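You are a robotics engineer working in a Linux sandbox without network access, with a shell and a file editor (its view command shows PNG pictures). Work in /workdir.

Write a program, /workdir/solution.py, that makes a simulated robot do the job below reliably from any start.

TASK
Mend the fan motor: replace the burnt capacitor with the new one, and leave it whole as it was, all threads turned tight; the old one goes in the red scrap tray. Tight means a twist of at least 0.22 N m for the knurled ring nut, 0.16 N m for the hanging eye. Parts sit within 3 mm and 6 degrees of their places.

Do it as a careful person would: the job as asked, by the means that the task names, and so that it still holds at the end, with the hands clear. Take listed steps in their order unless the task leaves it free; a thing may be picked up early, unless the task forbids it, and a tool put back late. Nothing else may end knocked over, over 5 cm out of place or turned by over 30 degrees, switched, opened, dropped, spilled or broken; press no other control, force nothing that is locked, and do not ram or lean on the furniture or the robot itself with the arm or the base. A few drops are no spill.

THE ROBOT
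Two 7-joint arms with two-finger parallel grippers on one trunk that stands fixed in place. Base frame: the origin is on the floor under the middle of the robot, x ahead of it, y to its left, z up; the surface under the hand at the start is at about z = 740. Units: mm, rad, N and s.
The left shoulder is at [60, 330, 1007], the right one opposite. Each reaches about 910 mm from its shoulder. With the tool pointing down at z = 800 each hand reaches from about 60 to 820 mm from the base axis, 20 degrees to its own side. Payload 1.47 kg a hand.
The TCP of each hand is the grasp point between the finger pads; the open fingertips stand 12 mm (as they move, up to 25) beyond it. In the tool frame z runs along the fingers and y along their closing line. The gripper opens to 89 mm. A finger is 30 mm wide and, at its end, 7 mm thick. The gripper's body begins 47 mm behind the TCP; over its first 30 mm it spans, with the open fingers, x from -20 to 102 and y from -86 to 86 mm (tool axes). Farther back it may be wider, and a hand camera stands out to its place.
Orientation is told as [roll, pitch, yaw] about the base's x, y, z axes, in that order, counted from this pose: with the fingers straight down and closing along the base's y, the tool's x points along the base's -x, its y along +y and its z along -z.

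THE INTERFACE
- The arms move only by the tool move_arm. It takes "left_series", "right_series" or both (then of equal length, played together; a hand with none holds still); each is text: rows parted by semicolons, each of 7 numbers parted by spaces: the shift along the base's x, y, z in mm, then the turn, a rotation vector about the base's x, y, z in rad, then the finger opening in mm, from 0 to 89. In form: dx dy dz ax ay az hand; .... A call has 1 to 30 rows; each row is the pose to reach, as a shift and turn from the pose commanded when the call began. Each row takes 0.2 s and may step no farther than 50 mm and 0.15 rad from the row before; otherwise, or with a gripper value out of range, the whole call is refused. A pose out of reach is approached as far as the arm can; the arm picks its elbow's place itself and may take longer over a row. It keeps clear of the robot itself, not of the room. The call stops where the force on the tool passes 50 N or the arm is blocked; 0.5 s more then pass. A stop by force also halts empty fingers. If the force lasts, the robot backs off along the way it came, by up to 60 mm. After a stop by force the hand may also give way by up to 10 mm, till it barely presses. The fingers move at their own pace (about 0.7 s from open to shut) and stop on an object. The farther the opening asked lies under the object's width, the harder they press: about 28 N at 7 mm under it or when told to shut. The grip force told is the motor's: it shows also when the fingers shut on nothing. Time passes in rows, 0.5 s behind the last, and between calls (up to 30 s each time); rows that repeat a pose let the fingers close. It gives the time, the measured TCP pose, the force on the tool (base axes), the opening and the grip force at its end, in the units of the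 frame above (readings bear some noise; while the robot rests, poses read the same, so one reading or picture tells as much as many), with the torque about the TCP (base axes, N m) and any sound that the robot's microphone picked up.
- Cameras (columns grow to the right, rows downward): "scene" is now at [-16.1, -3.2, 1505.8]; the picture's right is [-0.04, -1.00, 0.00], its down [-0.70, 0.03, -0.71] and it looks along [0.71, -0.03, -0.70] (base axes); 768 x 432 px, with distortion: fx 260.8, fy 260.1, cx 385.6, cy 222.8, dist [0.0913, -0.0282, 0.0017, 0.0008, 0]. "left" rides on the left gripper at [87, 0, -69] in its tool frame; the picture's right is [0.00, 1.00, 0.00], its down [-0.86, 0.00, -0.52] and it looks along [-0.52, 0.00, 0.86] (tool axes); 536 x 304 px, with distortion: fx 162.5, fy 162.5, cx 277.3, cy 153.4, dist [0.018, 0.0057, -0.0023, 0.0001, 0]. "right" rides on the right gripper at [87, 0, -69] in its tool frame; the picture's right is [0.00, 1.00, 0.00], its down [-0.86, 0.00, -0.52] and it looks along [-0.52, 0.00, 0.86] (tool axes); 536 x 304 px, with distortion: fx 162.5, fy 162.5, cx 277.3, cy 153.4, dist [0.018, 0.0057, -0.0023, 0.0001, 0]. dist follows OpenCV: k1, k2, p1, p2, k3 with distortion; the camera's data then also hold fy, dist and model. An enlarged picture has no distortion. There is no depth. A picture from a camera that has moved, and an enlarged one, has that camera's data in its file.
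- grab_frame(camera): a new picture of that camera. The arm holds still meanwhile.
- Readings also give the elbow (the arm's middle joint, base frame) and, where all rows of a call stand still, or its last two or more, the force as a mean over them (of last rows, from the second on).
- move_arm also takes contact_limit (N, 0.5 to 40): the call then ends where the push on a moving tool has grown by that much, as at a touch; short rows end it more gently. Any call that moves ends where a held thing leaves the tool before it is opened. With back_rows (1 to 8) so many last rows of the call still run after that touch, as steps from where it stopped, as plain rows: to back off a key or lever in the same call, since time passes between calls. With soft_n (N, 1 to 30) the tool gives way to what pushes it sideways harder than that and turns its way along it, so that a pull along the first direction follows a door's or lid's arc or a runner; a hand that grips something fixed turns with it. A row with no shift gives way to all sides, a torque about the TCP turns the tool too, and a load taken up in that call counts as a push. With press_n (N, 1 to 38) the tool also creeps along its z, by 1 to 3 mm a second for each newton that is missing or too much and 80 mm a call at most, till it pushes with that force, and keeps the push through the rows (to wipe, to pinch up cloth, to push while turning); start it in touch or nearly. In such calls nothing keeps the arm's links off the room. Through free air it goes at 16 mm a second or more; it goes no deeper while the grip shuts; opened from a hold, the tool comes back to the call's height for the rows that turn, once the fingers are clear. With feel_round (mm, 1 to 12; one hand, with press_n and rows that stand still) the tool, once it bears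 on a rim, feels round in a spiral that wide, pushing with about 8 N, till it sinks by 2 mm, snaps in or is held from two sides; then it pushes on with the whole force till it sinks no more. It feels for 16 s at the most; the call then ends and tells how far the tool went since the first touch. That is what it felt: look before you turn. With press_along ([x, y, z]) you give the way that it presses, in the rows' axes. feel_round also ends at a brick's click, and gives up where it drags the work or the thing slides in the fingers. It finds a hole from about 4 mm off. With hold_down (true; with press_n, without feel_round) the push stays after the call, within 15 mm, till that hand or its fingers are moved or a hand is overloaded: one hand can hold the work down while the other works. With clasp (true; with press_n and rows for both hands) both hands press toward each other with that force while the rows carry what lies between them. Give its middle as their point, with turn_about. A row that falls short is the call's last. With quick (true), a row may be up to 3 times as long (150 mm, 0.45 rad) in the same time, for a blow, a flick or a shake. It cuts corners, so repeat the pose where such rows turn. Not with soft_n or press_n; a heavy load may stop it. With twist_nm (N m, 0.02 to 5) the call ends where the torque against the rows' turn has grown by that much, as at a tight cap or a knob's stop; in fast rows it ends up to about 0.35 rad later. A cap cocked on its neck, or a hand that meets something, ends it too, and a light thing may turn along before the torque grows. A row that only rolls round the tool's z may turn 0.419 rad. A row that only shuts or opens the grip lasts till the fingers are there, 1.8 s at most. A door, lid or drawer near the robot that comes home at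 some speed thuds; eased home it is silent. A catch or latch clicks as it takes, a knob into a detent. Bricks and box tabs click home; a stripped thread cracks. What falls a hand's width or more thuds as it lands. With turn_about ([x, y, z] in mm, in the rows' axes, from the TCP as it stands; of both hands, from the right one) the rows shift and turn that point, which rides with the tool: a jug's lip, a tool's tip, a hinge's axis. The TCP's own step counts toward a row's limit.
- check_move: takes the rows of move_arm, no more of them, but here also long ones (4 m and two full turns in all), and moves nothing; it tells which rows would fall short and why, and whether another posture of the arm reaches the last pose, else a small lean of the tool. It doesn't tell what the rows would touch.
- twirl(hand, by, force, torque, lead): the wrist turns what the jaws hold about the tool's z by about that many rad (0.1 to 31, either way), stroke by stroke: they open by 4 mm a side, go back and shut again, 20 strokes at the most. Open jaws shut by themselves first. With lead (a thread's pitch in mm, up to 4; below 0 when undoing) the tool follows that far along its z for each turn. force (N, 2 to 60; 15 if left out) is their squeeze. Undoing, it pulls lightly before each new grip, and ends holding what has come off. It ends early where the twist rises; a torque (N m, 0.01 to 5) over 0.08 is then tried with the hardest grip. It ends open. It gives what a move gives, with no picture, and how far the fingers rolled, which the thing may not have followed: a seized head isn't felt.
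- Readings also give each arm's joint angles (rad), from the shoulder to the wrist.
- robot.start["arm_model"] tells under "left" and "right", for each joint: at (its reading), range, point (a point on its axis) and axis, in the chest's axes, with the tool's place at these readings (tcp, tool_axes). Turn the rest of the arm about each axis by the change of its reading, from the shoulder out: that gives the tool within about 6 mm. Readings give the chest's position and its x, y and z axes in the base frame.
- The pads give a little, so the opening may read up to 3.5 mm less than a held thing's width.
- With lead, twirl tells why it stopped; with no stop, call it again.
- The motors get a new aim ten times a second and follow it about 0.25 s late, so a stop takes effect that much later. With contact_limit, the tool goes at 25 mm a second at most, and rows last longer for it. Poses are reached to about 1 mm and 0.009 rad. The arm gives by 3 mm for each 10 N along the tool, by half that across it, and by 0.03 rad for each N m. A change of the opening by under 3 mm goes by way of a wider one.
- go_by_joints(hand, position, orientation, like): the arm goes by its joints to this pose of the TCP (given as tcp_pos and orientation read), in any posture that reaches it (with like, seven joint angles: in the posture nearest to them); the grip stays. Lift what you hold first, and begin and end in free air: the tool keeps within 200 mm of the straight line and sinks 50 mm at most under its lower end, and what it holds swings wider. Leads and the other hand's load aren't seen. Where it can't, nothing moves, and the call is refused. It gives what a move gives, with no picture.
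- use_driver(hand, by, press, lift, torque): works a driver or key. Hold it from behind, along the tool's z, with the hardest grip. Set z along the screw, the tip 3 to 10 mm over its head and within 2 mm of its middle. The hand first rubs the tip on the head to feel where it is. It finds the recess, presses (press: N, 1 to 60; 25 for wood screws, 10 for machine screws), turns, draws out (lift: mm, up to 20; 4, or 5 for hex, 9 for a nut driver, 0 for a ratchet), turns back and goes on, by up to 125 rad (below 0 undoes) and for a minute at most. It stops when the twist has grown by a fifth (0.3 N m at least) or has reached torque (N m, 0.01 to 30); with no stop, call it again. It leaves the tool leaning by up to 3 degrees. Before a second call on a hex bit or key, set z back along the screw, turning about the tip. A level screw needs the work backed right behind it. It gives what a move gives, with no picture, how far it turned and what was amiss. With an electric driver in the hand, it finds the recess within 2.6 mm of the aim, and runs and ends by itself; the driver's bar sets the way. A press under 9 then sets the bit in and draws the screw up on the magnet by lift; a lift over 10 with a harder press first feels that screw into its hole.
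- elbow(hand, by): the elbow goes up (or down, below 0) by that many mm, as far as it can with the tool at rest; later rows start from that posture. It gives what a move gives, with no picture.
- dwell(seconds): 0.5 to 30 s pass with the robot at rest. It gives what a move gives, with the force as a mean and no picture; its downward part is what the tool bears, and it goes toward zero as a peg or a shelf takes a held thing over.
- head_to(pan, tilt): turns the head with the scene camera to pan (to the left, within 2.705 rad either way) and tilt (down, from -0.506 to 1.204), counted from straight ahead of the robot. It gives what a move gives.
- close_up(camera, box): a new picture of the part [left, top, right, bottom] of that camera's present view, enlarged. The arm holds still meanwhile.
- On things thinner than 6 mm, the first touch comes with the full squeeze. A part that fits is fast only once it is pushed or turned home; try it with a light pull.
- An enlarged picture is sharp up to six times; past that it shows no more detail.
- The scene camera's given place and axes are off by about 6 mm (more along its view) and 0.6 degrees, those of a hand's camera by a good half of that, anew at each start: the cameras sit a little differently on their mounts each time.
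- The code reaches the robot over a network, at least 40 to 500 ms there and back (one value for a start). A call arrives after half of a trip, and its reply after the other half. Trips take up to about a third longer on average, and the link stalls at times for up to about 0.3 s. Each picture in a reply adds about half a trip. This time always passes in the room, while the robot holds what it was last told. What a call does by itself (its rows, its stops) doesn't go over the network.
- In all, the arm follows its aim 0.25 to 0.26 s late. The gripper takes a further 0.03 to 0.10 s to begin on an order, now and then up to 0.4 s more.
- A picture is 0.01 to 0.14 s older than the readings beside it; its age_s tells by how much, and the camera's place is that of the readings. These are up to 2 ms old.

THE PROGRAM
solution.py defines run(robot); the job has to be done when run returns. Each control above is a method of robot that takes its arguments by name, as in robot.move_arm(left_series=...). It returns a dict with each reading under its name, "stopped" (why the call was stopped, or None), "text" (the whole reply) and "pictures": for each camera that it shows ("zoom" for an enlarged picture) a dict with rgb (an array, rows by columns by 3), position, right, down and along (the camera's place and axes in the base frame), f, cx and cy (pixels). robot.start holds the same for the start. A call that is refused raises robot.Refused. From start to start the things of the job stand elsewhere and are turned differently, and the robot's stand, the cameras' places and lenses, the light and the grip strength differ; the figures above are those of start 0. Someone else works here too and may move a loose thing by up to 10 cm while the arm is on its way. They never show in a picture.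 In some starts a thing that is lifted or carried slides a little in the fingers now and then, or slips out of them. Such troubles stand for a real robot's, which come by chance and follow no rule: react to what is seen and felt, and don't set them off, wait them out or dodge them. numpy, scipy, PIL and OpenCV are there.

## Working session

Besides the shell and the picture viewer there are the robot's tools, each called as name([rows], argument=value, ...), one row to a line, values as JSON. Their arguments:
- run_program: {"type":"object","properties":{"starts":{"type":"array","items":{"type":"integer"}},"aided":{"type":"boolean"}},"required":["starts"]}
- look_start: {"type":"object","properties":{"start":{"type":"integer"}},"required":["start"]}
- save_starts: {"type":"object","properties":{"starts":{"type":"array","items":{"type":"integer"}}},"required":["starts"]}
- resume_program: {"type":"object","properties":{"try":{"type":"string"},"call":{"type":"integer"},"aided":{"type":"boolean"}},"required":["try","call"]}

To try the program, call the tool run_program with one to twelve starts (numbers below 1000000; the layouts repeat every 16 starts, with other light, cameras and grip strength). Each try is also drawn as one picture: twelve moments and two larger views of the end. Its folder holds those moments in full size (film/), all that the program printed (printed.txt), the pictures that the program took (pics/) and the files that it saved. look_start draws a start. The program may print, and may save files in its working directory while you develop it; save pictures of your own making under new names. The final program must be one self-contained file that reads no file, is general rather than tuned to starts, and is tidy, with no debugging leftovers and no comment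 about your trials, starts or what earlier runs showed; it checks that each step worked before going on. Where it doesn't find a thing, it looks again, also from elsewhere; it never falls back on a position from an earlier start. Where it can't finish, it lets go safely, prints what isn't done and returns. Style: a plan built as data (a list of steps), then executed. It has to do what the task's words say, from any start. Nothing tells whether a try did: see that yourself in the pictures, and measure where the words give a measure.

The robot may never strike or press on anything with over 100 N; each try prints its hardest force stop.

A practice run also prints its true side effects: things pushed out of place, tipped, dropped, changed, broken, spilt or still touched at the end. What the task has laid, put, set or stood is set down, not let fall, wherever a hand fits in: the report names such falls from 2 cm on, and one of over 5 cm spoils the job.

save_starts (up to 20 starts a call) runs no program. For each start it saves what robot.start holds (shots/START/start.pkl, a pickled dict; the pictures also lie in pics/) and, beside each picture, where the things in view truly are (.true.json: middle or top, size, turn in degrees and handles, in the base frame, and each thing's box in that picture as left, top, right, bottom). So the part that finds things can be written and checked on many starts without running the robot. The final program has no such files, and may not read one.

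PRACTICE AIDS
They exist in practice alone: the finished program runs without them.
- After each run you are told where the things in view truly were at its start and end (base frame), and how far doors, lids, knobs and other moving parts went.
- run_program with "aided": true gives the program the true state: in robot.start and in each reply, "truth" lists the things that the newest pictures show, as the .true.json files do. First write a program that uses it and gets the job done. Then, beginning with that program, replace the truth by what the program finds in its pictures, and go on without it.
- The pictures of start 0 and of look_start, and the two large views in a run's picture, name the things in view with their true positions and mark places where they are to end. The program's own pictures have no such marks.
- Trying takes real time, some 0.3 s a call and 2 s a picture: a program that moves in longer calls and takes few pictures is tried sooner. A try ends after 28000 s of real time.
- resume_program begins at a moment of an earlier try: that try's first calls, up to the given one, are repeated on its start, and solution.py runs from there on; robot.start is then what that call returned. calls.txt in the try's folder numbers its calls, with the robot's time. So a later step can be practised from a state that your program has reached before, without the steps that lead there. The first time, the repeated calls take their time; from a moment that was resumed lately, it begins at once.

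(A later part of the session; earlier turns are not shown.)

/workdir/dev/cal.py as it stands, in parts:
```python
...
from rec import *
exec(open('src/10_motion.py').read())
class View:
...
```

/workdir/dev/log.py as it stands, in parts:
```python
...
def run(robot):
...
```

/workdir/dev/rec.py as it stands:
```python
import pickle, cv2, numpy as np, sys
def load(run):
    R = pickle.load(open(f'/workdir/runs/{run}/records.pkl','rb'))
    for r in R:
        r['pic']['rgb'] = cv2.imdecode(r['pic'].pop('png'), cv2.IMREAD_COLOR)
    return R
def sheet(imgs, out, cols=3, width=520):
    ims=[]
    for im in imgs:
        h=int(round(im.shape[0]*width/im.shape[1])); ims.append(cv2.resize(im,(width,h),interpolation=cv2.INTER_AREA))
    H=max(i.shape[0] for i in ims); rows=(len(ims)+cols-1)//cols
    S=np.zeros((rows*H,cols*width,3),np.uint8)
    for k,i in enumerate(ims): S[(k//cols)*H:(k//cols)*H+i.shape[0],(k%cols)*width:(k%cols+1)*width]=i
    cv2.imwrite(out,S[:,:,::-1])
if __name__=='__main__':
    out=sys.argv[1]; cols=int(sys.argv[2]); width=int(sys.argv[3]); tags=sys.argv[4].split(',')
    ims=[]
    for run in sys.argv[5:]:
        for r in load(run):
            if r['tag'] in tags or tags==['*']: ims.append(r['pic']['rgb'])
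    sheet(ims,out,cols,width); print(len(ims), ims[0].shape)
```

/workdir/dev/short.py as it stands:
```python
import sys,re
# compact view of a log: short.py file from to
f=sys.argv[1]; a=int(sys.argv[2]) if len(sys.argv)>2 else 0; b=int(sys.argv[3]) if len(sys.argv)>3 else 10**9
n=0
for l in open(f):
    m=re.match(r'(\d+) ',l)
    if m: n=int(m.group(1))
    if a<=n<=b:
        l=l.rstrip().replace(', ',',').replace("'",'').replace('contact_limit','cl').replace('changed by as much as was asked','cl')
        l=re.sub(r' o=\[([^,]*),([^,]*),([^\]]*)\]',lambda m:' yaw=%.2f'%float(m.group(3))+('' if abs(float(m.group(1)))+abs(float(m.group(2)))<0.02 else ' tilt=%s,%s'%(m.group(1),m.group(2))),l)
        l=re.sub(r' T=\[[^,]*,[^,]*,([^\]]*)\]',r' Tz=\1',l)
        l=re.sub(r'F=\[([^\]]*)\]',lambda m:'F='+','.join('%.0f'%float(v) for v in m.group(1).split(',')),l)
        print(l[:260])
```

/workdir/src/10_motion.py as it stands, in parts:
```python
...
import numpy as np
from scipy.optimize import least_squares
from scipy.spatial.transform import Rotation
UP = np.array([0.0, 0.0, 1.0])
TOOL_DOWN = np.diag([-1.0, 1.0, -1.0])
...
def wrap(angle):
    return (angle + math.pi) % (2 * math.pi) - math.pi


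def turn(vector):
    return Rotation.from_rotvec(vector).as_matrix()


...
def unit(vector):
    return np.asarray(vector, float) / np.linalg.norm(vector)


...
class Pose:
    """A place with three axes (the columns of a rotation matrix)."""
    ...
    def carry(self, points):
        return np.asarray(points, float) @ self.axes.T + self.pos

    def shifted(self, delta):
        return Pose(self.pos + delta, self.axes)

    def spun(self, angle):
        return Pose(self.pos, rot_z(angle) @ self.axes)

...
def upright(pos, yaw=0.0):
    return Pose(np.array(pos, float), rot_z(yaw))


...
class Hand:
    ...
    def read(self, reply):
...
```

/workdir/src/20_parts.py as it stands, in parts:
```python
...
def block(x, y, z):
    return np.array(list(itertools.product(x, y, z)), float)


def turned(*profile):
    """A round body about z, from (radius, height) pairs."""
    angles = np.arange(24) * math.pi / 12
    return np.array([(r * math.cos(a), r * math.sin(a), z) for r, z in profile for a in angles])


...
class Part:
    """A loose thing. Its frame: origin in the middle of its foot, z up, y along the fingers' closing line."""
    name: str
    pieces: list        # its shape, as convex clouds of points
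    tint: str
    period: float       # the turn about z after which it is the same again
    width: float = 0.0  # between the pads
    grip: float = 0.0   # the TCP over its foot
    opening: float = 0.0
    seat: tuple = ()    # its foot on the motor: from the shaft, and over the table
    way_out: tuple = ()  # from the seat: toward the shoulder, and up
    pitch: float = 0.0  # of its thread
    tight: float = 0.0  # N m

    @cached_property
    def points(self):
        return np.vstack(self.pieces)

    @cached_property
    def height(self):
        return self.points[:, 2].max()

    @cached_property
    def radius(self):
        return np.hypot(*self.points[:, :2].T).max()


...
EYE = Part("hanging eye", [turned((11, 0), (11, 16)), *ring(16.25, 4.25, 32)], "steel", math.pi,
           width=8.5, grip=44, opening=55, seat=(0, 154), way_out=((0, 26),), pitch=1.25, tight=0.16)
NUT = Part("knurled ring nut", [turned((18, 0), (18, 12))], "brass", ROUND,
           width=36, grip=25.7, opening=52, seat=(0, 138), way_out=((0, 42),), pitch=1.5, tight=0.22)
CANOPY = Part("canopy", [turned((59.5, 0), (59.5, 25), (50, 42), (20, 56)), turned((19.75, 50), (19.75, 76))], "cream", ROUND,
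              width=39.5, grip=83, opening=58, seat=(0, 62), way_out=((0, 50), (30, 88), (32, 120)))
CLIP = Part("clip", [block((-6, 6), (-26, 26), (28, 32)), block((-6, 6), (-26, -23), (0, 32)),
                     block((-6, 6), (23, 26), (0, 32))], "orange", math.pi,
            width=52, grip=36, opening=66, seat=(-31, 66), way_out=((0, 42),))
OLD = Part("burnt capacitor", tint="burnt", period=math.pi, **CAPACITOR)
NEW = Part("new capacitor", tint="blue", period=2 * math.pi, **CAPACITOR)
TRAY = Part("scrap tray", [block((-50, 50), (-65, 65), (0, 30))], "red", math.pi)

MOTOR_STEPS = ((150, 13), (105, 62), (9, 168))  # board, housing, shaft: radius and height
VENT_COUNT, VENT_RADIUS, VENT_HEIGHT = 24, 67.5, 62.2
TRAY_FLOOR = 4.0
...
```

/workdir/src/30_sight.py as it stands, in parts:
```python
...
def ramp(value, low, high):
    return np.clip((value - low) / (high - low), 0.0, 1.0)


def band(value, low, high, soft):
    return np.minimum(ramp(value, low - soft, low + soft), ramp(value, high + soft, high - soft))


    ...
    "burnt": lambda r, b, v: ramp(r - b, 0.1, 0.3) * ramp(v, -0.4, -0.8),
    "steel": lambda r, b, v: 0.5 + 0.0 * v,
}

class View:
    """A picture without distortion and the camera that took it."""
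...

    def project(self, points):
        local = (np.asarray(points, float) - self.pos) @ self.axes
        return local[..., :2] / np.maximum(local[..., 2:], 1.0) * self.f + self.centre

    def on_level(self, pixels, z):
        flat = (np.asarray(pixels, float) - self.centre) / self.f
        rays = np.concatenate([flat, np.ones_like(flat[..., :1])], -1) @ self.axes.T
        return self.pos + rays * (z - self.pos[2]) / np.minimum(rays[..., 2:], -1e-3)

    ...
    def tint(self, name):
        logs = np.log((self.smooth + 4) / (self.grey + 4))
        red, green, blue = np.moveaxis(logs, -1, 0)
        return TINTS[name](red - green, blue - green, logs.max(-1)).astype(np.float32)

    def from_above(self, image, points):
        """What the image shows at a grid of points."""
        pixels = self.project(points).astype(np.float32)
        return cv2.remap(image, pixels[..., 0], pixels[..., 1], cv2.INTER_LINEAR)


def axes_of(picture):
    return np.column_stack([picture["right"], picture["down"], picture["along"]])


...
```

```bash
cd /workdir; grep "#" runs/015_start1/log.txt | cut -c5-170 | grep -v ===== ; echo; grep "#" runs/015_start14/log.txt | cut -c5-150| grep -v =====; python3 dev/short.py runs/015_start14/log.txt 212 219 | cut -c1-220; grep STOP runs/015_start14/log.txt | tail -1
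```

```text
 motor [605. 160. 740.]
 motor [600.10233831 149.9343567  739.84157355] [ 1.73892464e+00 -3.12794349e+00 -2.52804228e+00 -1.14344835e-02
 held hanging eye out off(tool) [ 0.1  0.6 -0.4] tilt 0
 held hanging eye before down off(tool) [-0.1 -0.1  1.1] tilt 0
 held knurled ring nut out off(tool) [-0.4 -0.1 -0.2] tilt 0
 held knurled ring nut before down off(tool) [-0.2  0.1 -0.3] tilt 0
 held canopy out off(tool) [ 0.  -0.4 -0.2] tilt 0
 held canopy before down off(tool) [ 0.1  0.3 -0.5] tilt 0
 held clip out off(tool) [ 0.2  0.2 -0.7] tilt 0
 held clip before down off(tool) [-0.3  0.7 -0.4] tilt 0
 held burnt capacitor out off(tool) [1.1 0.5 0.3] tilt 0
 rest scrap tray moved [0. 0. 0.] 0 None
 held burnt capacitor before down off(tool) [ 0.2 -0.2 -0.5] tilt 0
 rest burnt capacitor moved [-0.2  0.1  0. ] 0 0
 rest new capacitor moved [0. 0. 0.] 0 0
 rest new capacitor moved [0. 0. 0.] 0 0
 held new capacitor lifted off(tool) [ 1.3 -0.4 -0.3] tilt 0
 held new capacitor before down off(tool) [0.8 0.5 0.4] tilt 0
 rest new capacitor moved [-0.3 -1.4  0.2] 0 0
 held new capacitor lifted off(tool) [-0.6 -0.2 -0.2] tilt 0
 held new capacitor over off(tool) [-0.6 -0.6  0.6] tilt 0
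 held new capacitor in off(tool) [-0.7 -0.1 -0.3] tilt 1
 excess new capacitor -0.26157355441728214
 rest clip moved [ 0.1 -0.5  0.2] 0 0
 held clip lifted off(tool) [ 0.6 -0.4  0.4] tilt 0
 held clip over off(tool) [-0.6 -0.3 -0.2] tilt 1
 held clip in off(tool) [-0.1 -0.  -0.3] tilt 0
 excess clip -0.3615735544173049
 rest canopy moved [-0.3  0.1  0.2] 0 0
 held canopy lifted off(tool) [ 0.3 -0.2 -0.7] tilt 1
 held canopy over off(tool) [ 0.7 -0.3 -0.1] tilt 0
 held canopy in off(tool) [-0.1 -0.3 -0.6] tilt 0
 excess canopy -0.021573554417273044
 rest knurled ring nut moved [ 0.  -0.2  0.2] -75 0
 held knurled ring nut lifted off(tool) [ 0.   0.2 -0.1] tilt 0
 held knurled ring nut over off(tool) [ 0.4  0.3 -0.8] tilt 0
 held knurled ring nut in off(tool) [ 0.1  0.2 -0.2] tilt 0
 caught True
 twists knurled ring nut [0.23, 0.38, 0.29, 0.35]
 excess knurled ring nut 0.0784264455827497
 rest hanging eye moved [-0.7 -0.   0.2] -179 0
 held hanging eye lifted off(tool) [ 0.3  0.  -0.7] tilt 0
 held hanging eye over off(tool) [ 0.  -0.4  0.7] tilt 0
 held hanging eye in off(tool) [-0.  -0.2  0.6] tilt 0
 caught True
 twists hanging eye [0.23, 0.25, 0.19, 0.27, 0.3]
 excess hanging eye -1.0415735544172549

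 motor [650. 210. 740.]
 motor [649.80133339 199.3257764  740.57085033] [ 1.93042438 -2.37682162 -2.31364696 -0.00945492 -0.00940835  0.00742084]
 held hanging eye out off(tool) [ 0.2 -0.3  0.8] tilt 0
 held hanging eye before down off(tool) [-5.7  0.1 17. ] tilt 4
 held knurled ring nut out off(tool) [-0.1  0.2  0.5] tilt 0
 held knurled ring nut before down off(tool) [-0.9 -0.   0.8] tilt 0
 held canopy out off(tool) [-0.4  0.4  1.6] tilt 0
 held canopy before down off(tool) [-0.8 -0.2 -0. ] tilt 0
 held clip out off(tool) [-0.5  0.1  0.9] tilt 0
 held clip before down off(tool) [-0.3  0.3  0.7] tilt 0
 held burnt capacitor out off(tool) [-0.5 -0.3  0.7] tilt 0
 held burnt capacitor before down off(tool) [-0.7  0.5  1.2] tilt 0
 rest burnt capacitor moved [ 0.4 -0.7 -0.6] 0 0
 held burnt capacitor lifted off(tool) [ 0.1 -0.2  0.4] tilt 0
 TROUBLE the burnt capacitor slipped out of the fingers
 [('canopy', [406.0, 95.0, 778.0], 0), ('new capacitor', [749.0, 51.0, 754.0], 0), ('knurled ring nut', [539.0, 5.0, 746.0], 0), ('hanging eye', [
212 t=395.5 r [5: -0.3 -0.2 -21.7 0 0 0 54]{cl: 8} p=[525.6,-99.9,775.9] yaw=0.00 F=0,-0,0 Tz=0.0 op=54.0 j7=-2.77
213 t=396.5 r [1: 0.32 -0.08 -0.72 0 0 0 54] p=[525.6,-100.2,774.8] yaw=0.00 F=0,0,-0 Tz=0.0 op=54.0 j7=-2.78
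214 t=397.8 r [1: 0 0 0 0 0 0 0] p=[525.6,-100.2,774.8] yaw=0.00 F=-1,-0,1 Tz=-0.02 op=38.1 j7=-2.78
215 t=399.2 r [3: 0 0 22 0 0 0 0] p=[525.7,-99.8,796.2] yaw=0.00 F=-1,-1,-0 Tz=-0.03 op=38.1 j7=-2.76
216 close_up  {camera: right,box: [192,144,363,241]}
   # held burnt capacitor lifted off(tool) [ 0.1 -0.2  0.4] tilt 0
217 t=402.2 r [11: 46.3 -18.2 24.6 -0.0004 -0.0005 -1.41 0] p=[554.6,-111.0,811.7] yaw=-0.84 F=0,-0,1 Tz=-0.02 op=0.0 j7=-2.04 STOP row 8 (right hand): the held thing left the tool
   # TROUBLE the burnt capacitor slipped out of the fingers
218 close_up  {camera: right,box: [0,0,536,304]}
219 close_up  {camera: scene,box: [289,189,561,342]}
   # [(canopy,[406.0,95.0,778.0],0),(new capacitor,[749.0,51.0,754.0],0),(knurled ring nut,[539.0,5.0,746.0],0),(hanging eye,[455.0,304.0,766.0],0),(fan scrap tray,None,None),(leaflet,[916.0,256.0,873.0],0),(red scrap tr
217 t=402.2 r [11: 46.3 -18.2 24.6 -0.0004 -0.0005 -1.41 0] p=[554.6, -111.0, 811.7] o=[0.002, 0.004, -0.84] F=[0.1, -0.3, 0.7] T=[-0.03, 0.05, -0.02] op=0.0 j7=-2.04 STOP row 8 (right hand): the held thing left the tool 
```

```bash
cd /workdir; python3 dev/short.py runs/015_start10/log.txt 312 331 | cut -c1-190; grep -h "twists\|excess\|caught" runs/015_start3/log.txt; grep -h -o "heard[^']*" runs/015_start*/log.txt | sort | uniq -c
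```

```text
312 close_up  {camera: left,box: [205,158,344,237]}
   # held knurled ring nut lifted off(tool) [ 0.5  0.5 -0.2] tilt 0
313 t=454.6 l [20: 67.5 -79.1 94.7 0 -0 -2.76 0] p=[623.4,389.2,881.9] yaw=2.58 F=0,0,-0 Tz=-0.03 op=36.1 j7=-0.09
314 t=458.0 l [14: 48.1 -55.3 66.8 0.0026 -0.0058 -1.93 0] p=[670.9,333.8,949.5] yaw=0.65 F=1,0,0 Tz=0.02 op=36.1 j7=-1.96
315 t=460.5 l [9: 29.3 -33.5 2.6 0.0011 0.0001 -1.17 0] p=[699.3,300.9,951.4] yaw=-0.48 F=-0,-0,-1 Tz=-0.03 op=36.1 j7=-3.06
316 close_up  {camera: left,box: [208,154,354,237]}
   # held knurled ring nut over off(tool) [ 0.6 -0.  -0.5] tilt 0
317 t=461.3 l [1: 0.915 -0.594 -5.3 0.0019 0.0035 -0.0378 0]{cl: 5} p=[699.3,300.7,950.8] yaw=-0.49 F=-1,-0,-1 Tz=0.01 op=36.1 j7=-3.06
318 t=462.1 l [1: 0.732 -0.315 -3.76 0.0019 0.0035 -0.0254 0] p=[699.3,301.4,950.0] yaw=-0.49 F=0,0,-1 Tz=0.0 op=36.1 j7=-3.06
319 t=462.8 l [1: 0.732 -0.875 -3.12 0.0016 0.0028 -0.0254 0] p=[699.5,301.3,948.8] yaw=-0.49 F=-1,-0,-1 Tz=0.02 op=36.1 j7=-3.06
320 t=463.7 l [1: 0.572 -0.795 -2.16 0.0016 0.0028 -0.0254 0] p=[699.5,301.2,948.8] yaw=-0.50 F=-1,0,-1 Tz=0.0 op=36.1 j7=-3.06
321 t=467.0 l [18: -0 -0 -44.7 0 0 0 0]{cl: 4.0} p=[698.7,301.1,919.9] yaw=-0.50 F=-0,0,-0 Tz=-0.02 op=36.1 j7=-3.05 STOP row 14 cl; the
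322 close_up  {camera: left,box: [209,155,354,237]}
   # held knurled ring nut in off(tool) [-0.1  0.1  0. ] tilt 0
323 t=467.9 l [1: 0 0 0 0 0 0.296 0]{press_n: 4,soft_n: 2,twist_nm: 0.1} p=[698.8,300.2,919.4] yaw=-0.20 F=2,-2,-0 Tz=-0.02 op=36.1 j7=-2.75
324 t=469.0 l [3: 0 0 6 0 0 0 0]{cl: 6} p=[699.0,301.8,923.6] yaw=-0.20 F=-1,-0,-1 Tz=0.04 op=36.1 j7=-2.75
   # caught False
325 t=470.0 l [1: 0 0 0 0 0 0 52] p=[699.0,301.8,923.7] yaw=-0.20 F=0,-1,0 Tz=0.03 op=52.2 j7=-2.75
326 t=473.3 l [14: 0 0 0 0 0 5.5 52] p=[698.6,301.0,925.2] yaw=-0.98 F=1,-0,1 Tz=-0.03 op=52.2 j7=2.75
327 t=474.1 l [1: 1.39 -0.658 -1.28 0.0073 0.0049 -0.0059 52] p=[699.7,300.8,923.9] yaw=-0.99 F=-1,-1,0 Tz=0.02 op=52.2 j7=2.73
328 t=474.9 l [1: 0.508 -0.498 -0.24 -0.0005 -0.0022 0.0045 52] p=[700.9,299.8,924.1] yaw=-0.99 F=0,0,1 Tz=0.01 op=52.2 j7=2.73
329 t=476.2 l [1: 0 0 0 0 0 0 0] p=[700.3,299.3,924.4] yaw=-0.99 F=-1,-2,3 Tz=-0.06 op=7.7 j7=2.74
   # TROUBLE the fingers missed the knurled ring nut
330 close_up  {camera: left,box: [0,0,536,304]}
331 close_up  {camera: scene,box: [202,163,407,279]}
   # [(canopy,[700.0,300.0,840.0],0),(new capacitor,[669.0,300.0,820.0],0),(knurled ring nut,[700.0,300.0,893.0],0),(hanging eye,[479.0,350.0,766.0],0),(fan scrap tray,None,None),(leaflet,[9
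   # excess new capacitor -1.5791190641359663
   # excess clip -1.2791190641360117
   # excess canopy -0.7391190641359344
   # caught True
   # twists knurled ring nut [0.15, 0.21, 0.28, 0.43, 0.33]
   # excess knurled ring nut -0.7391190641359344
   # caught True
   # twists hanging eye [0.23, 0.19, 0.28, 0.24, 0.33]
   # excess hanging eye -1.859119064135939
      8 heard: pop
      6 heard: snap
```

```bash
cd /workdir; cat > dev/ds.py <<'E'
import sys,json,glob,time; sys.path.insert(0,'/workdir/dev')
from rec import *
import pickle
for f in sorted(glob.glob('/workdir/src/*.py')): exec(open(f).read())
PARTS={p.name:p for p in (EYE,NUT,CANOPY,CLIP,OLD,NEW,TRAY)}
TRUE = {EYE: 'hanging eye', NUT: 'knurled ring nut', CANOPY: 'canopy', CLIP: 'retaining clip', OLD: 'burnt capacitor', NEW: 'new capacitor', TRAY: 'fan scrap tray'}
class FakeRobot:
    def __init__(s,k): s.start=pickle.load(open(f'/workdir/shots/{k%16}/start.pkl','rb'))
OFF=np.array([[0,-0.8555,-0.5178],[1,0,0],[0,-0.5178,0.8555]]).T@[86.6,0,-69.3]
def start_of(run):
    return int(run.split('start')[1])
def mount_off(run,side):
    import os
    j=json.load(open(f'/workdir/runs/{run}/pics/000_{side}.json')); return j
def view_of(r,grey=None):
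    p=r['pic']; a=axes_of(p)
    if r['camera']=='scene': return View(p,np.array(p['position']),a,grey)
    e=r['extra']['error']; tcp=np.array(r['state'][r['camera']+'_tcp_pos'])
    return View(p,tcp+a@(r['extra'].get('off',OFF)+e[:3]),a@turn(e[3:]),grey)
def tool_of(r):
    s=r['state']; c=r['camera']; return Pose(np.array(s[c+'_tcp_pos']),Rotation.from_euler('xyz',s[c+'_orientation']).as_matrix()@TOOL_DOWN)
def entry(r,part):
    for t in r['truth'] or []:
        if t['name']==TRUE[part]: return t
def true_pose(r,part):
    t=entry(r,part)
    if t is None: return None
    pos = np.array(t['top']) - [0, 0, 4] if part is TRAY else np.array([*t['centre'][:2], t['foot_top_z'][0]])
    return upright(pos, math.radians(t['yaw'] + (180 if part is EYE else 90)))
def overlay(v,part,pose,im=None,col=(0,255,0)):
    im=np.uint8(v.rgb).copy() if im is None else im
    m=np.zeros(im.shape[:2],np.uint8)
    for piece in part.pieces: cv2.fillConvexPoly(m,cv2.convexHull(np.int32(np.round(v.project(pose.carry(piece))*16))),255,cv2.LINE_8,4)
    cs,_=cv2.findContours(m,cv2.RETR_LIST,cv2.CHAIN_APPROX_NONE); cv2.drawContours(im,cs,-1,col,1); return im
E
python3 - <<'E'
exec(open('/workdir/dev/ds.py').read())
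ims=[]
for r in load('015_start1'):
    if r['tag'].startswith('rest') or (r['tag'].startswith('held') and r['extra']['when'] in('over',)) or r['tag'].startswith('seat'):
        part=PARTS[r['tag'][5:]]; v=view_of(r); g=Pose(*r['extra']['guess'])
        ims.append(overlay(v,part,g))
print(len(ims)); sheet([ims[k] for k in (0,1,2,3,5,8,10,12,14,15,13,11)],'/tmp/a.png',3,536)
E
```

```text
16
```

View /tmp/a.png

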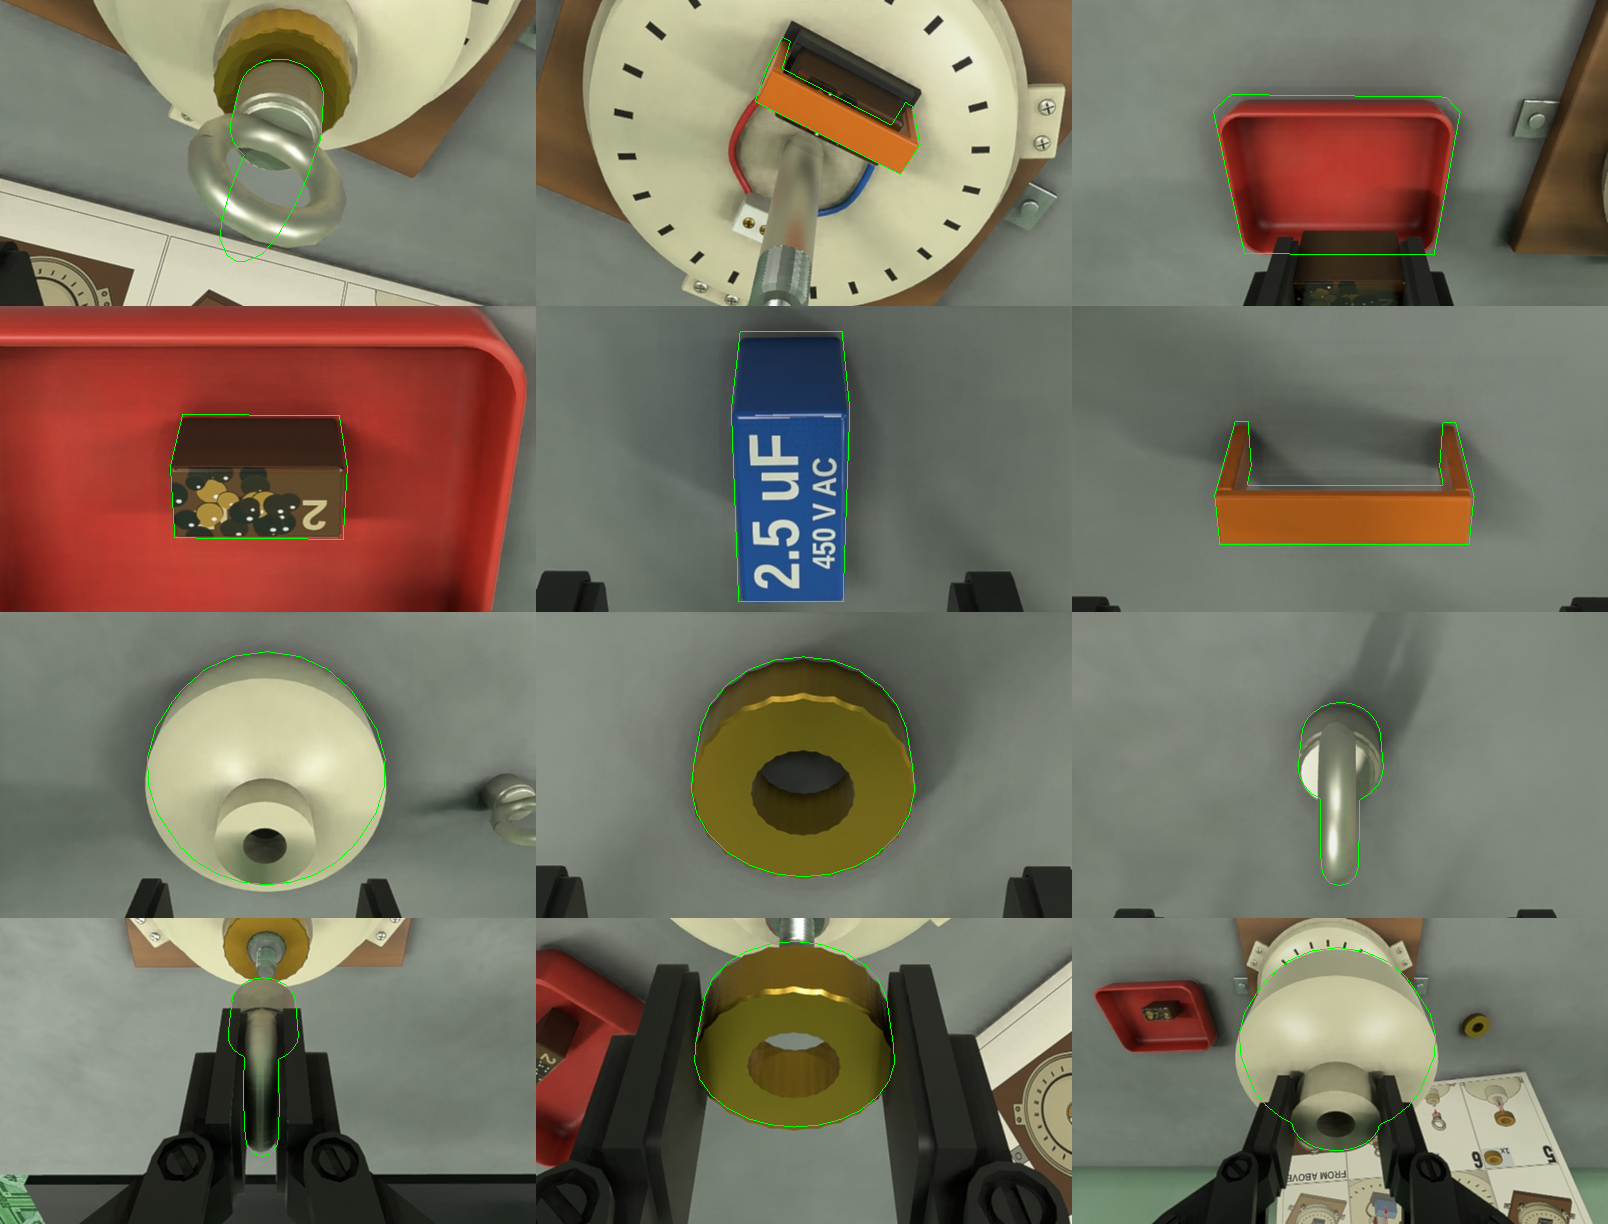

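```bash
cd /workdir; python3 - <<'E'
s=open('src/30_sight.py').read()
s=s.replace('''    def project(self, points):''','''    def shrunk(self, factor):
        rgb = cv2.resize(self.rgb, None, fx=factor, fy=factor, interpolation=cv2.INTER_AREA)
        cx, cy = (self.centre + 0.5) * factor - 0.5
        return View(dict(rgb=rgb, f=self.f * factor, cx=cx, cy=cy), self.pos, self.axes, self.grey)

    def project(self, points):''')
s=s.replace('''    "steel": lambda r, b, v: 0.5 + 0.0 * v,
''','''    "steel": lambda r, b, v: 0.5 * band(r - b, -0.2, 0.6, 0.1),
    "black": lambda r, b, v: band(r - b, -0.25, 0.3, 0.05) * ramp(v, -0.6, -0.8),
''')
open('src/30_sight.py','w').write(s)
s=open('src/10_motion.py').read()
s=s.replace("import least_squares","import least_squares, minimize")
open('src/10_motion.py','w').write(s)
E
cat > src/35_match.py <<'E'


# ---------------------------------------------------------------- fitting shapes to pictures

SLIDE_AND_SPIN = np.array([[1, 0, 0, 0, 0, 0], [0, 1, 0, 0, 0, 0], [0, 0, 0, 0, 0, 0.04]])


@dataclass(frozen=True)
class Match:
    pose: Pose
    score: float
    outline: float  # the share of the outline that lies on edges
    fill: float     # the share of the inside that has the part's colour


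class Evidence:
    """What a picture says for a part: its colour inside a silhouette, and edges along the outline."""
    PAD = 200

    def __init__(self, view, part, near):
        self.view, self.part = view, part
        self.scale = view.f / np.linalg.norm(near - view.pos)
        self.size = self.scale * np.prod(np.ptp(part.points, axis=0)) ** (1 / 3)
        steep, cosine, sine = view.slopes
        faint = max(0.006, 2.5 * np.percentile(steep, 30))
        ridge = (steep / cv2.dilate(steep, np.ones((5, 5)))) ** 2 * steep ** 2 / (steep ** 2 + faint ** 2)
        seen = np.ones_like(steep) if part is OLD else 1 - cv2.erode(view.tint("black"), np.ones((3, 3)))
        layers = np.dstack([2 * view.tint(part.tint) - 1, ridge * cosine, ridge * sine, np.ones_like(steep)]) * seen[..., None]
        self.layers = np.pad(layers.astype(np.float32), ((self.PAD,) * 2, (self.PAD,) * 2, (0, 0)))

    def template(self, pose):
        """The silhouette's corner in the layers, and the weights of its pixels."""
        outlines = [self.view.project(pose.carry(piece)) for piece in self.part.pieces]
        corner = np.floor(np.vstack(outlines).min(0)).astype(int) - 3
        size = np.minimum(np.ceil(np.vstack(outlines).max(0)).astype(int) + 4 - corner, 600)
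        mask = np.zeros(size[::-1] * 3, np.uint8)
        for outline in outlines:
            cv2.fillConvexPoly(mask, cv2.convexHull(np.int32(((outline - corner) * 3 + 1) * 8)), 255, shift=3)
        mask = cv2.GaussianBlur(cv2.resize(mask, tuple(size), interpolation=cv2.INTER_AREA) / np.float32(255), (3, 3), 0.6)
        dx, dy = cv2.Sobel(mask, -1, 1, 0) / 8, cv2.Sobel(mask, -1, 0, 1) / 8
        steep = np.hypot(dx, dy) + 1e-6
        edge = np.dstack([(dx * dx - dy * dy) / steep, 2 * dx * dy / steep, -0.25 * steep]) / np.float32(3 * self.size)
        return corner + self.PAD, np.dstack([mask / np.float32(self.size ** 2), edge])

    def window(self, corner, size):
        if (corner < 0).any() or (corner + size > self.layers.shape[1::-1]).any():
            return np.zeros((*size[::-1], 4), np.float32)
        return self.layers[corner[1]:corner[1] + size[1], corner[0]:corner[0] + size[0]]

    def judge(self, pose):
        corner, weights = self.template(pose)
        layers = self.window(corner, np.array(weights.shape[1::-1]))
        colour, cosine, sine, length = np.einsum("ijk,ijk->k", layers, weights)
        area = np.einsum("ij,ij", layers[..., 3], weights[..., 0])
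        length = min(length, 0.5 * weights[..., 3].sum())
        return Match(pose, colour + cosine + sine + length + self.lettering(pose), (cosine + sine) / (-4 * length),
                     (1 + colour / max(area, 1e-6)) / 2)

    def lettering(self, pose):
        """How well the print on the new capacitor's top fits a pose."""
        if self.part is not NEW or pose.axes[:, 2] @ unit(self.view.pos - pose.carry(NEW.height * UP)) < 0.25:
            return 0.0
        middle, ends, blank = (1 - (self.view.from_above(self.layers[self.PAD:, self.PAD:, 0], pose.carry(patch)).mean() + 1) / 2
                               for patch in PRINT)
        return 0.5 * (middle - 0.2 + ends - blank)

    def search(self, pose, reach):
        """Slides a pose on its level to where it fits best."""
        corner, weights = self.template(pose)
        span = min(int(reach * self.scale) + 1, self.PAD // 2)
        layers = self.window(corner - span, np.array(weights.shape[1::-1]) + 2 * span)
        shift = np.array(cv2.minMaxLoc(cv2.matchTemplate(layers, weights, cv2.TM_CCORR))[3]) - span
        middle = pose.carry(self.part.middle)
        return self.judge(pose.shifted(self.view.on_level(self.view.project(middle) + shift, middle[2]) - middle))

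    def refine(self, pose, moves):
        """Climbs to the best fit near a pose; moves are the allowed steps (shift, turn about its middle)."""
        middle = pose.carry(self.part.middle)

        def moved(x):
            shift, swing = np.split(x @ moves * 2.5 / self.scale, 2)
            return Pose(middle + shift + turn(swing) @ (pose.pos - middle), turn(swing) @ pose.axes)
        simplex = np.vstack([np.zeros(len(moves)), np.eye(len(moves))])
        best = minimize(lambda x: -self.judge(moved(x)).score, simplex[0], method="Nelder-Mead",
                        options=dict(initial_simplex=simplex - 1 / (len(moves) + 1), xatol=0.08, fatol=1.0, maxfev=40 * len(moves)))
        return self.judge(moved(best.x))


def fit(view, part, guesses, reach, moves=SLIDE_AND_SPIN):
    """The best match of a part, from coarse to fine, starting from several guesses."""
    near = guesses[0].carry(part.middle)
    fine = Evidence(view, part, near)
    coarse = Evidence(view.shrunk(min(1.0, 36 / fine.size)), part, near)
    matches = [coarse.search(guess, reach) if reach else coarse.judge(guess) for guess in guesses]
    best = sorted(matches, key=lambda match: -match.score)[:5]
    best = sorted((coarse.refine(match.pose, moves) for match in best), key=lambda match: -match.score)[:3]
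    return max((fine.refine(match.pose, moves) for match in best), key=lambda match: match.score)
E
python3 - <<'E'
s=open('/workdir/src/20_parts.py').read()
s=s.replace('''    @cached_property
    def radius''','''    @cached_property
    def middle(self):
        return self.height / 2 * UP

    @cached_property
    def radius''')
s=s.replace('''
MOTOR_STEPS''','''
# Patches on the new capacitor's top: the middle and the ends of the large line of print, and the blanks beside the small one.
PRINT = [block(np.linspace(*x, 6), np.outer((-1, 1), np.linspace(*y, 8)).ravel(), (28,))[None]
         for x, y in (((0, 6), (0, 11)), ((2, 6), (12, 15.5)), ((-6, -2), (12, 15.5)))]
MOTOR_STEPS''')
s=s.replace("[turned((59.5, 0), (59.5, 25), (50, 42), (20, 56)), turned((19.75, 50), (19.75, 76))]","[turned((59.5, 0), (59.5, 28), (52, 44), (20, 58)), turned((19.75, 50), (19.75, 76))]")
s=s.replace("(28, 32)), block((-6, 6), (-26, -23), (0, 32)),\n                     block((-6, 6), (23, 26), (0, 32))]","(29, 32)), block((-6, 6), (-26, -23.3), (0, 32)),\n                     block((-6, 6), (23.3, 26), (0, 32))]")
open('/workdir/src/20_parts.py','w').write(s)
E
cat > dev/t_fit.py <<'E'
exec(open('/workdir/dev/ds.py').read())
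rng=np.random.default_rng(0)
ims=[]
def grey_of(R,cam):
    cs=[]
    for r in R:
        if r['camera']==cam and r['tag'].startswith('rest') and 'burnt' not in r['tag']:
            c=r['pic']['rgb'][::6,::6].reshape(-1,3).astype(np.float32); c=c[(np.ptp(c,axis=1)<.25*c.max(1))&(c.max(1)>55)]; return np.median(c,0)
    return np.full(3,120,np.float32)
if __name__=='__main__':
  for run in sys.argv[1:]:
    R=load(run)
    for r in R:
        if not r['tag'].startswith('rest'): continue
        part=PARTS[r['tag'][5:]]; v=view_of(r,grey_of(R,r['camera'])); T=true_pose(r,part); g=Pose(*r['extra']['guess'])
        g=upright([*(g.pos[:2]+rng.uniform(-8,8,2)),g.pos[2]],g.yaw+rng.uniform(-.3,.3))
        t=time.time()
        m=fit(v,part,[g.spun(a) for a in np.arange(0,part.period-0.01,math.pi/12)],16,SLIDE_AND_SPIN[:2 if part.period<1 else 3])
        dy=wrap((m.pose.yaw-T.yaw)*2*math.pi/part.period)*part.period/2/math.pi
        print(run[4:],r['camera'][0],'%-16s'%part.name,np.round((m.pose.pos-T.pos)@tool_of(r).axes,1)[:2],'%5.1f'%math.degrees(dy),'score %.2f outline %.2f fill %.2f  %.1fs'%(m.score,m.outline,m.fill,time.time()-t))
        ims.append(overlay(v,part,m.pose))
  sheet(ims,'/tmp/a.png',5,380)
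E
python3 dev/t_fit.py 015_start1 015_start3 015_start10 015_start14
```

```text
start1 l scrap tray       [-2.6 -0.3]   0.7 score 2.36 outline 0.43 fill 0.87  0.9s
start1 l burnt capacitor  [-1.  -0.4]   0.6 score -0.04 outline 0.40 fill 0.41  0.6s
start1 l new capacitor    [-0.3  1.6]   0.8 score 1.58 outline 0.43 fill 0.81  1.7s
start1 l new capacitor    [-0.2  0.2]   0.6 score 1.50 outline 0.44 fill 0.80  1.3s
start1 l new capacitor    [ 0.2 -0.3]   0.5 score 1.83 outline 0.43 fill 0.81  1.3s
start1 l clip             [-0.9  0.4]   0.4 score 1.12 outline 0.39 fill 0.84  0.7s
start1 l canopy           [-2.1  0.4]  -1.2 score 1.06 outline 0.40 fill 0.98  0.2s
start1 l knurled ring nut [-0.2  0.1]   5.0 score 1.58 outline 0.48 fill 0.89  0.2s
start1 l hanging eye      [2.9 3. ]  -5.5 score 0.04 outline 0.29 fill 0.50  0.8s
start3 r burnt capacitor  [ 0.1 -0.7]   0.1 score 0.93 outline 0.46 fill 0.66  0.7s
start3 r scrap tray       [0.2 0.5]   0.2 score 2.30 outline 0.45 fill 0.85  0.8s
start3 r burnt capacitor  [ 0.  -0.7]   0.0 score -0.33 outline 0.40 fill 0.32  0.7s
start3 r new capacitor    [-0.3 -1.5]   2.2 score 1.57 outline 0.39 fill 0.81  1.7s
start3 l new capacitor    [-0.4  0.6]   0.6 score 1.60 outline 0.52 fill 0.83  1.6s
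start3 l new capacitor    [-1.2  0.4]   0.7 score 0.75 outline 0.40 fill 0.53  2.1s
start3 l clip             [-0.8  0.3]  -0.1 score 1.44 outline 0.50 fill 0.86  0.8s
start3 l canopy           [-0.9  1.7]  -5.1 score 0.97 outline 0.33 fill 0.97  0.2s
start3 l knurled ring nut [-0.4 -0.2]   0.4 score 1.62 outline 0.55 fill 0.86  0.2s
start3 l hanging eye      [-1.7 -0.5]  -7.6 score 0.04 outline 0.29 fill 0.50  0.8s
start10 l scrap tray       [-1.5  0.3]   0.6 score 2.75 outline 0.44 fill 0.92  1.0s
start10 l burnt capacitor  [ 42.7 -11.5]  61.8 score -0.22 outline 0.00 fill 0.50  0.8s
start10 l new capacitor    [-0.4  0.9]   0.5 score 1.49 outline 0.36 fill 0.80  1.7s
start10 l new capacitor    [-0.1  0.5]  -0.2 score 1.80 outline 0.49 fill 0.82  1.6s
start10 l clip             [-0.6  0.5]   0.0 score 1.02 outline 0.38 fill 0.82  0.8s
start10 l canopy           [-1.4  0.2]   0.1 score 1.10 outline 0.43 fill 0.97  0.3s
start10 l knurled ring nut [-0.6  0.9]   1.7 score 1.56 outline 0.50 fill 0.86  0.2s
start14 r burnt capacitor  [-2.   2.3]  -0.1 score 0.40 outline 0.48 fill 0.50  0.7s
```

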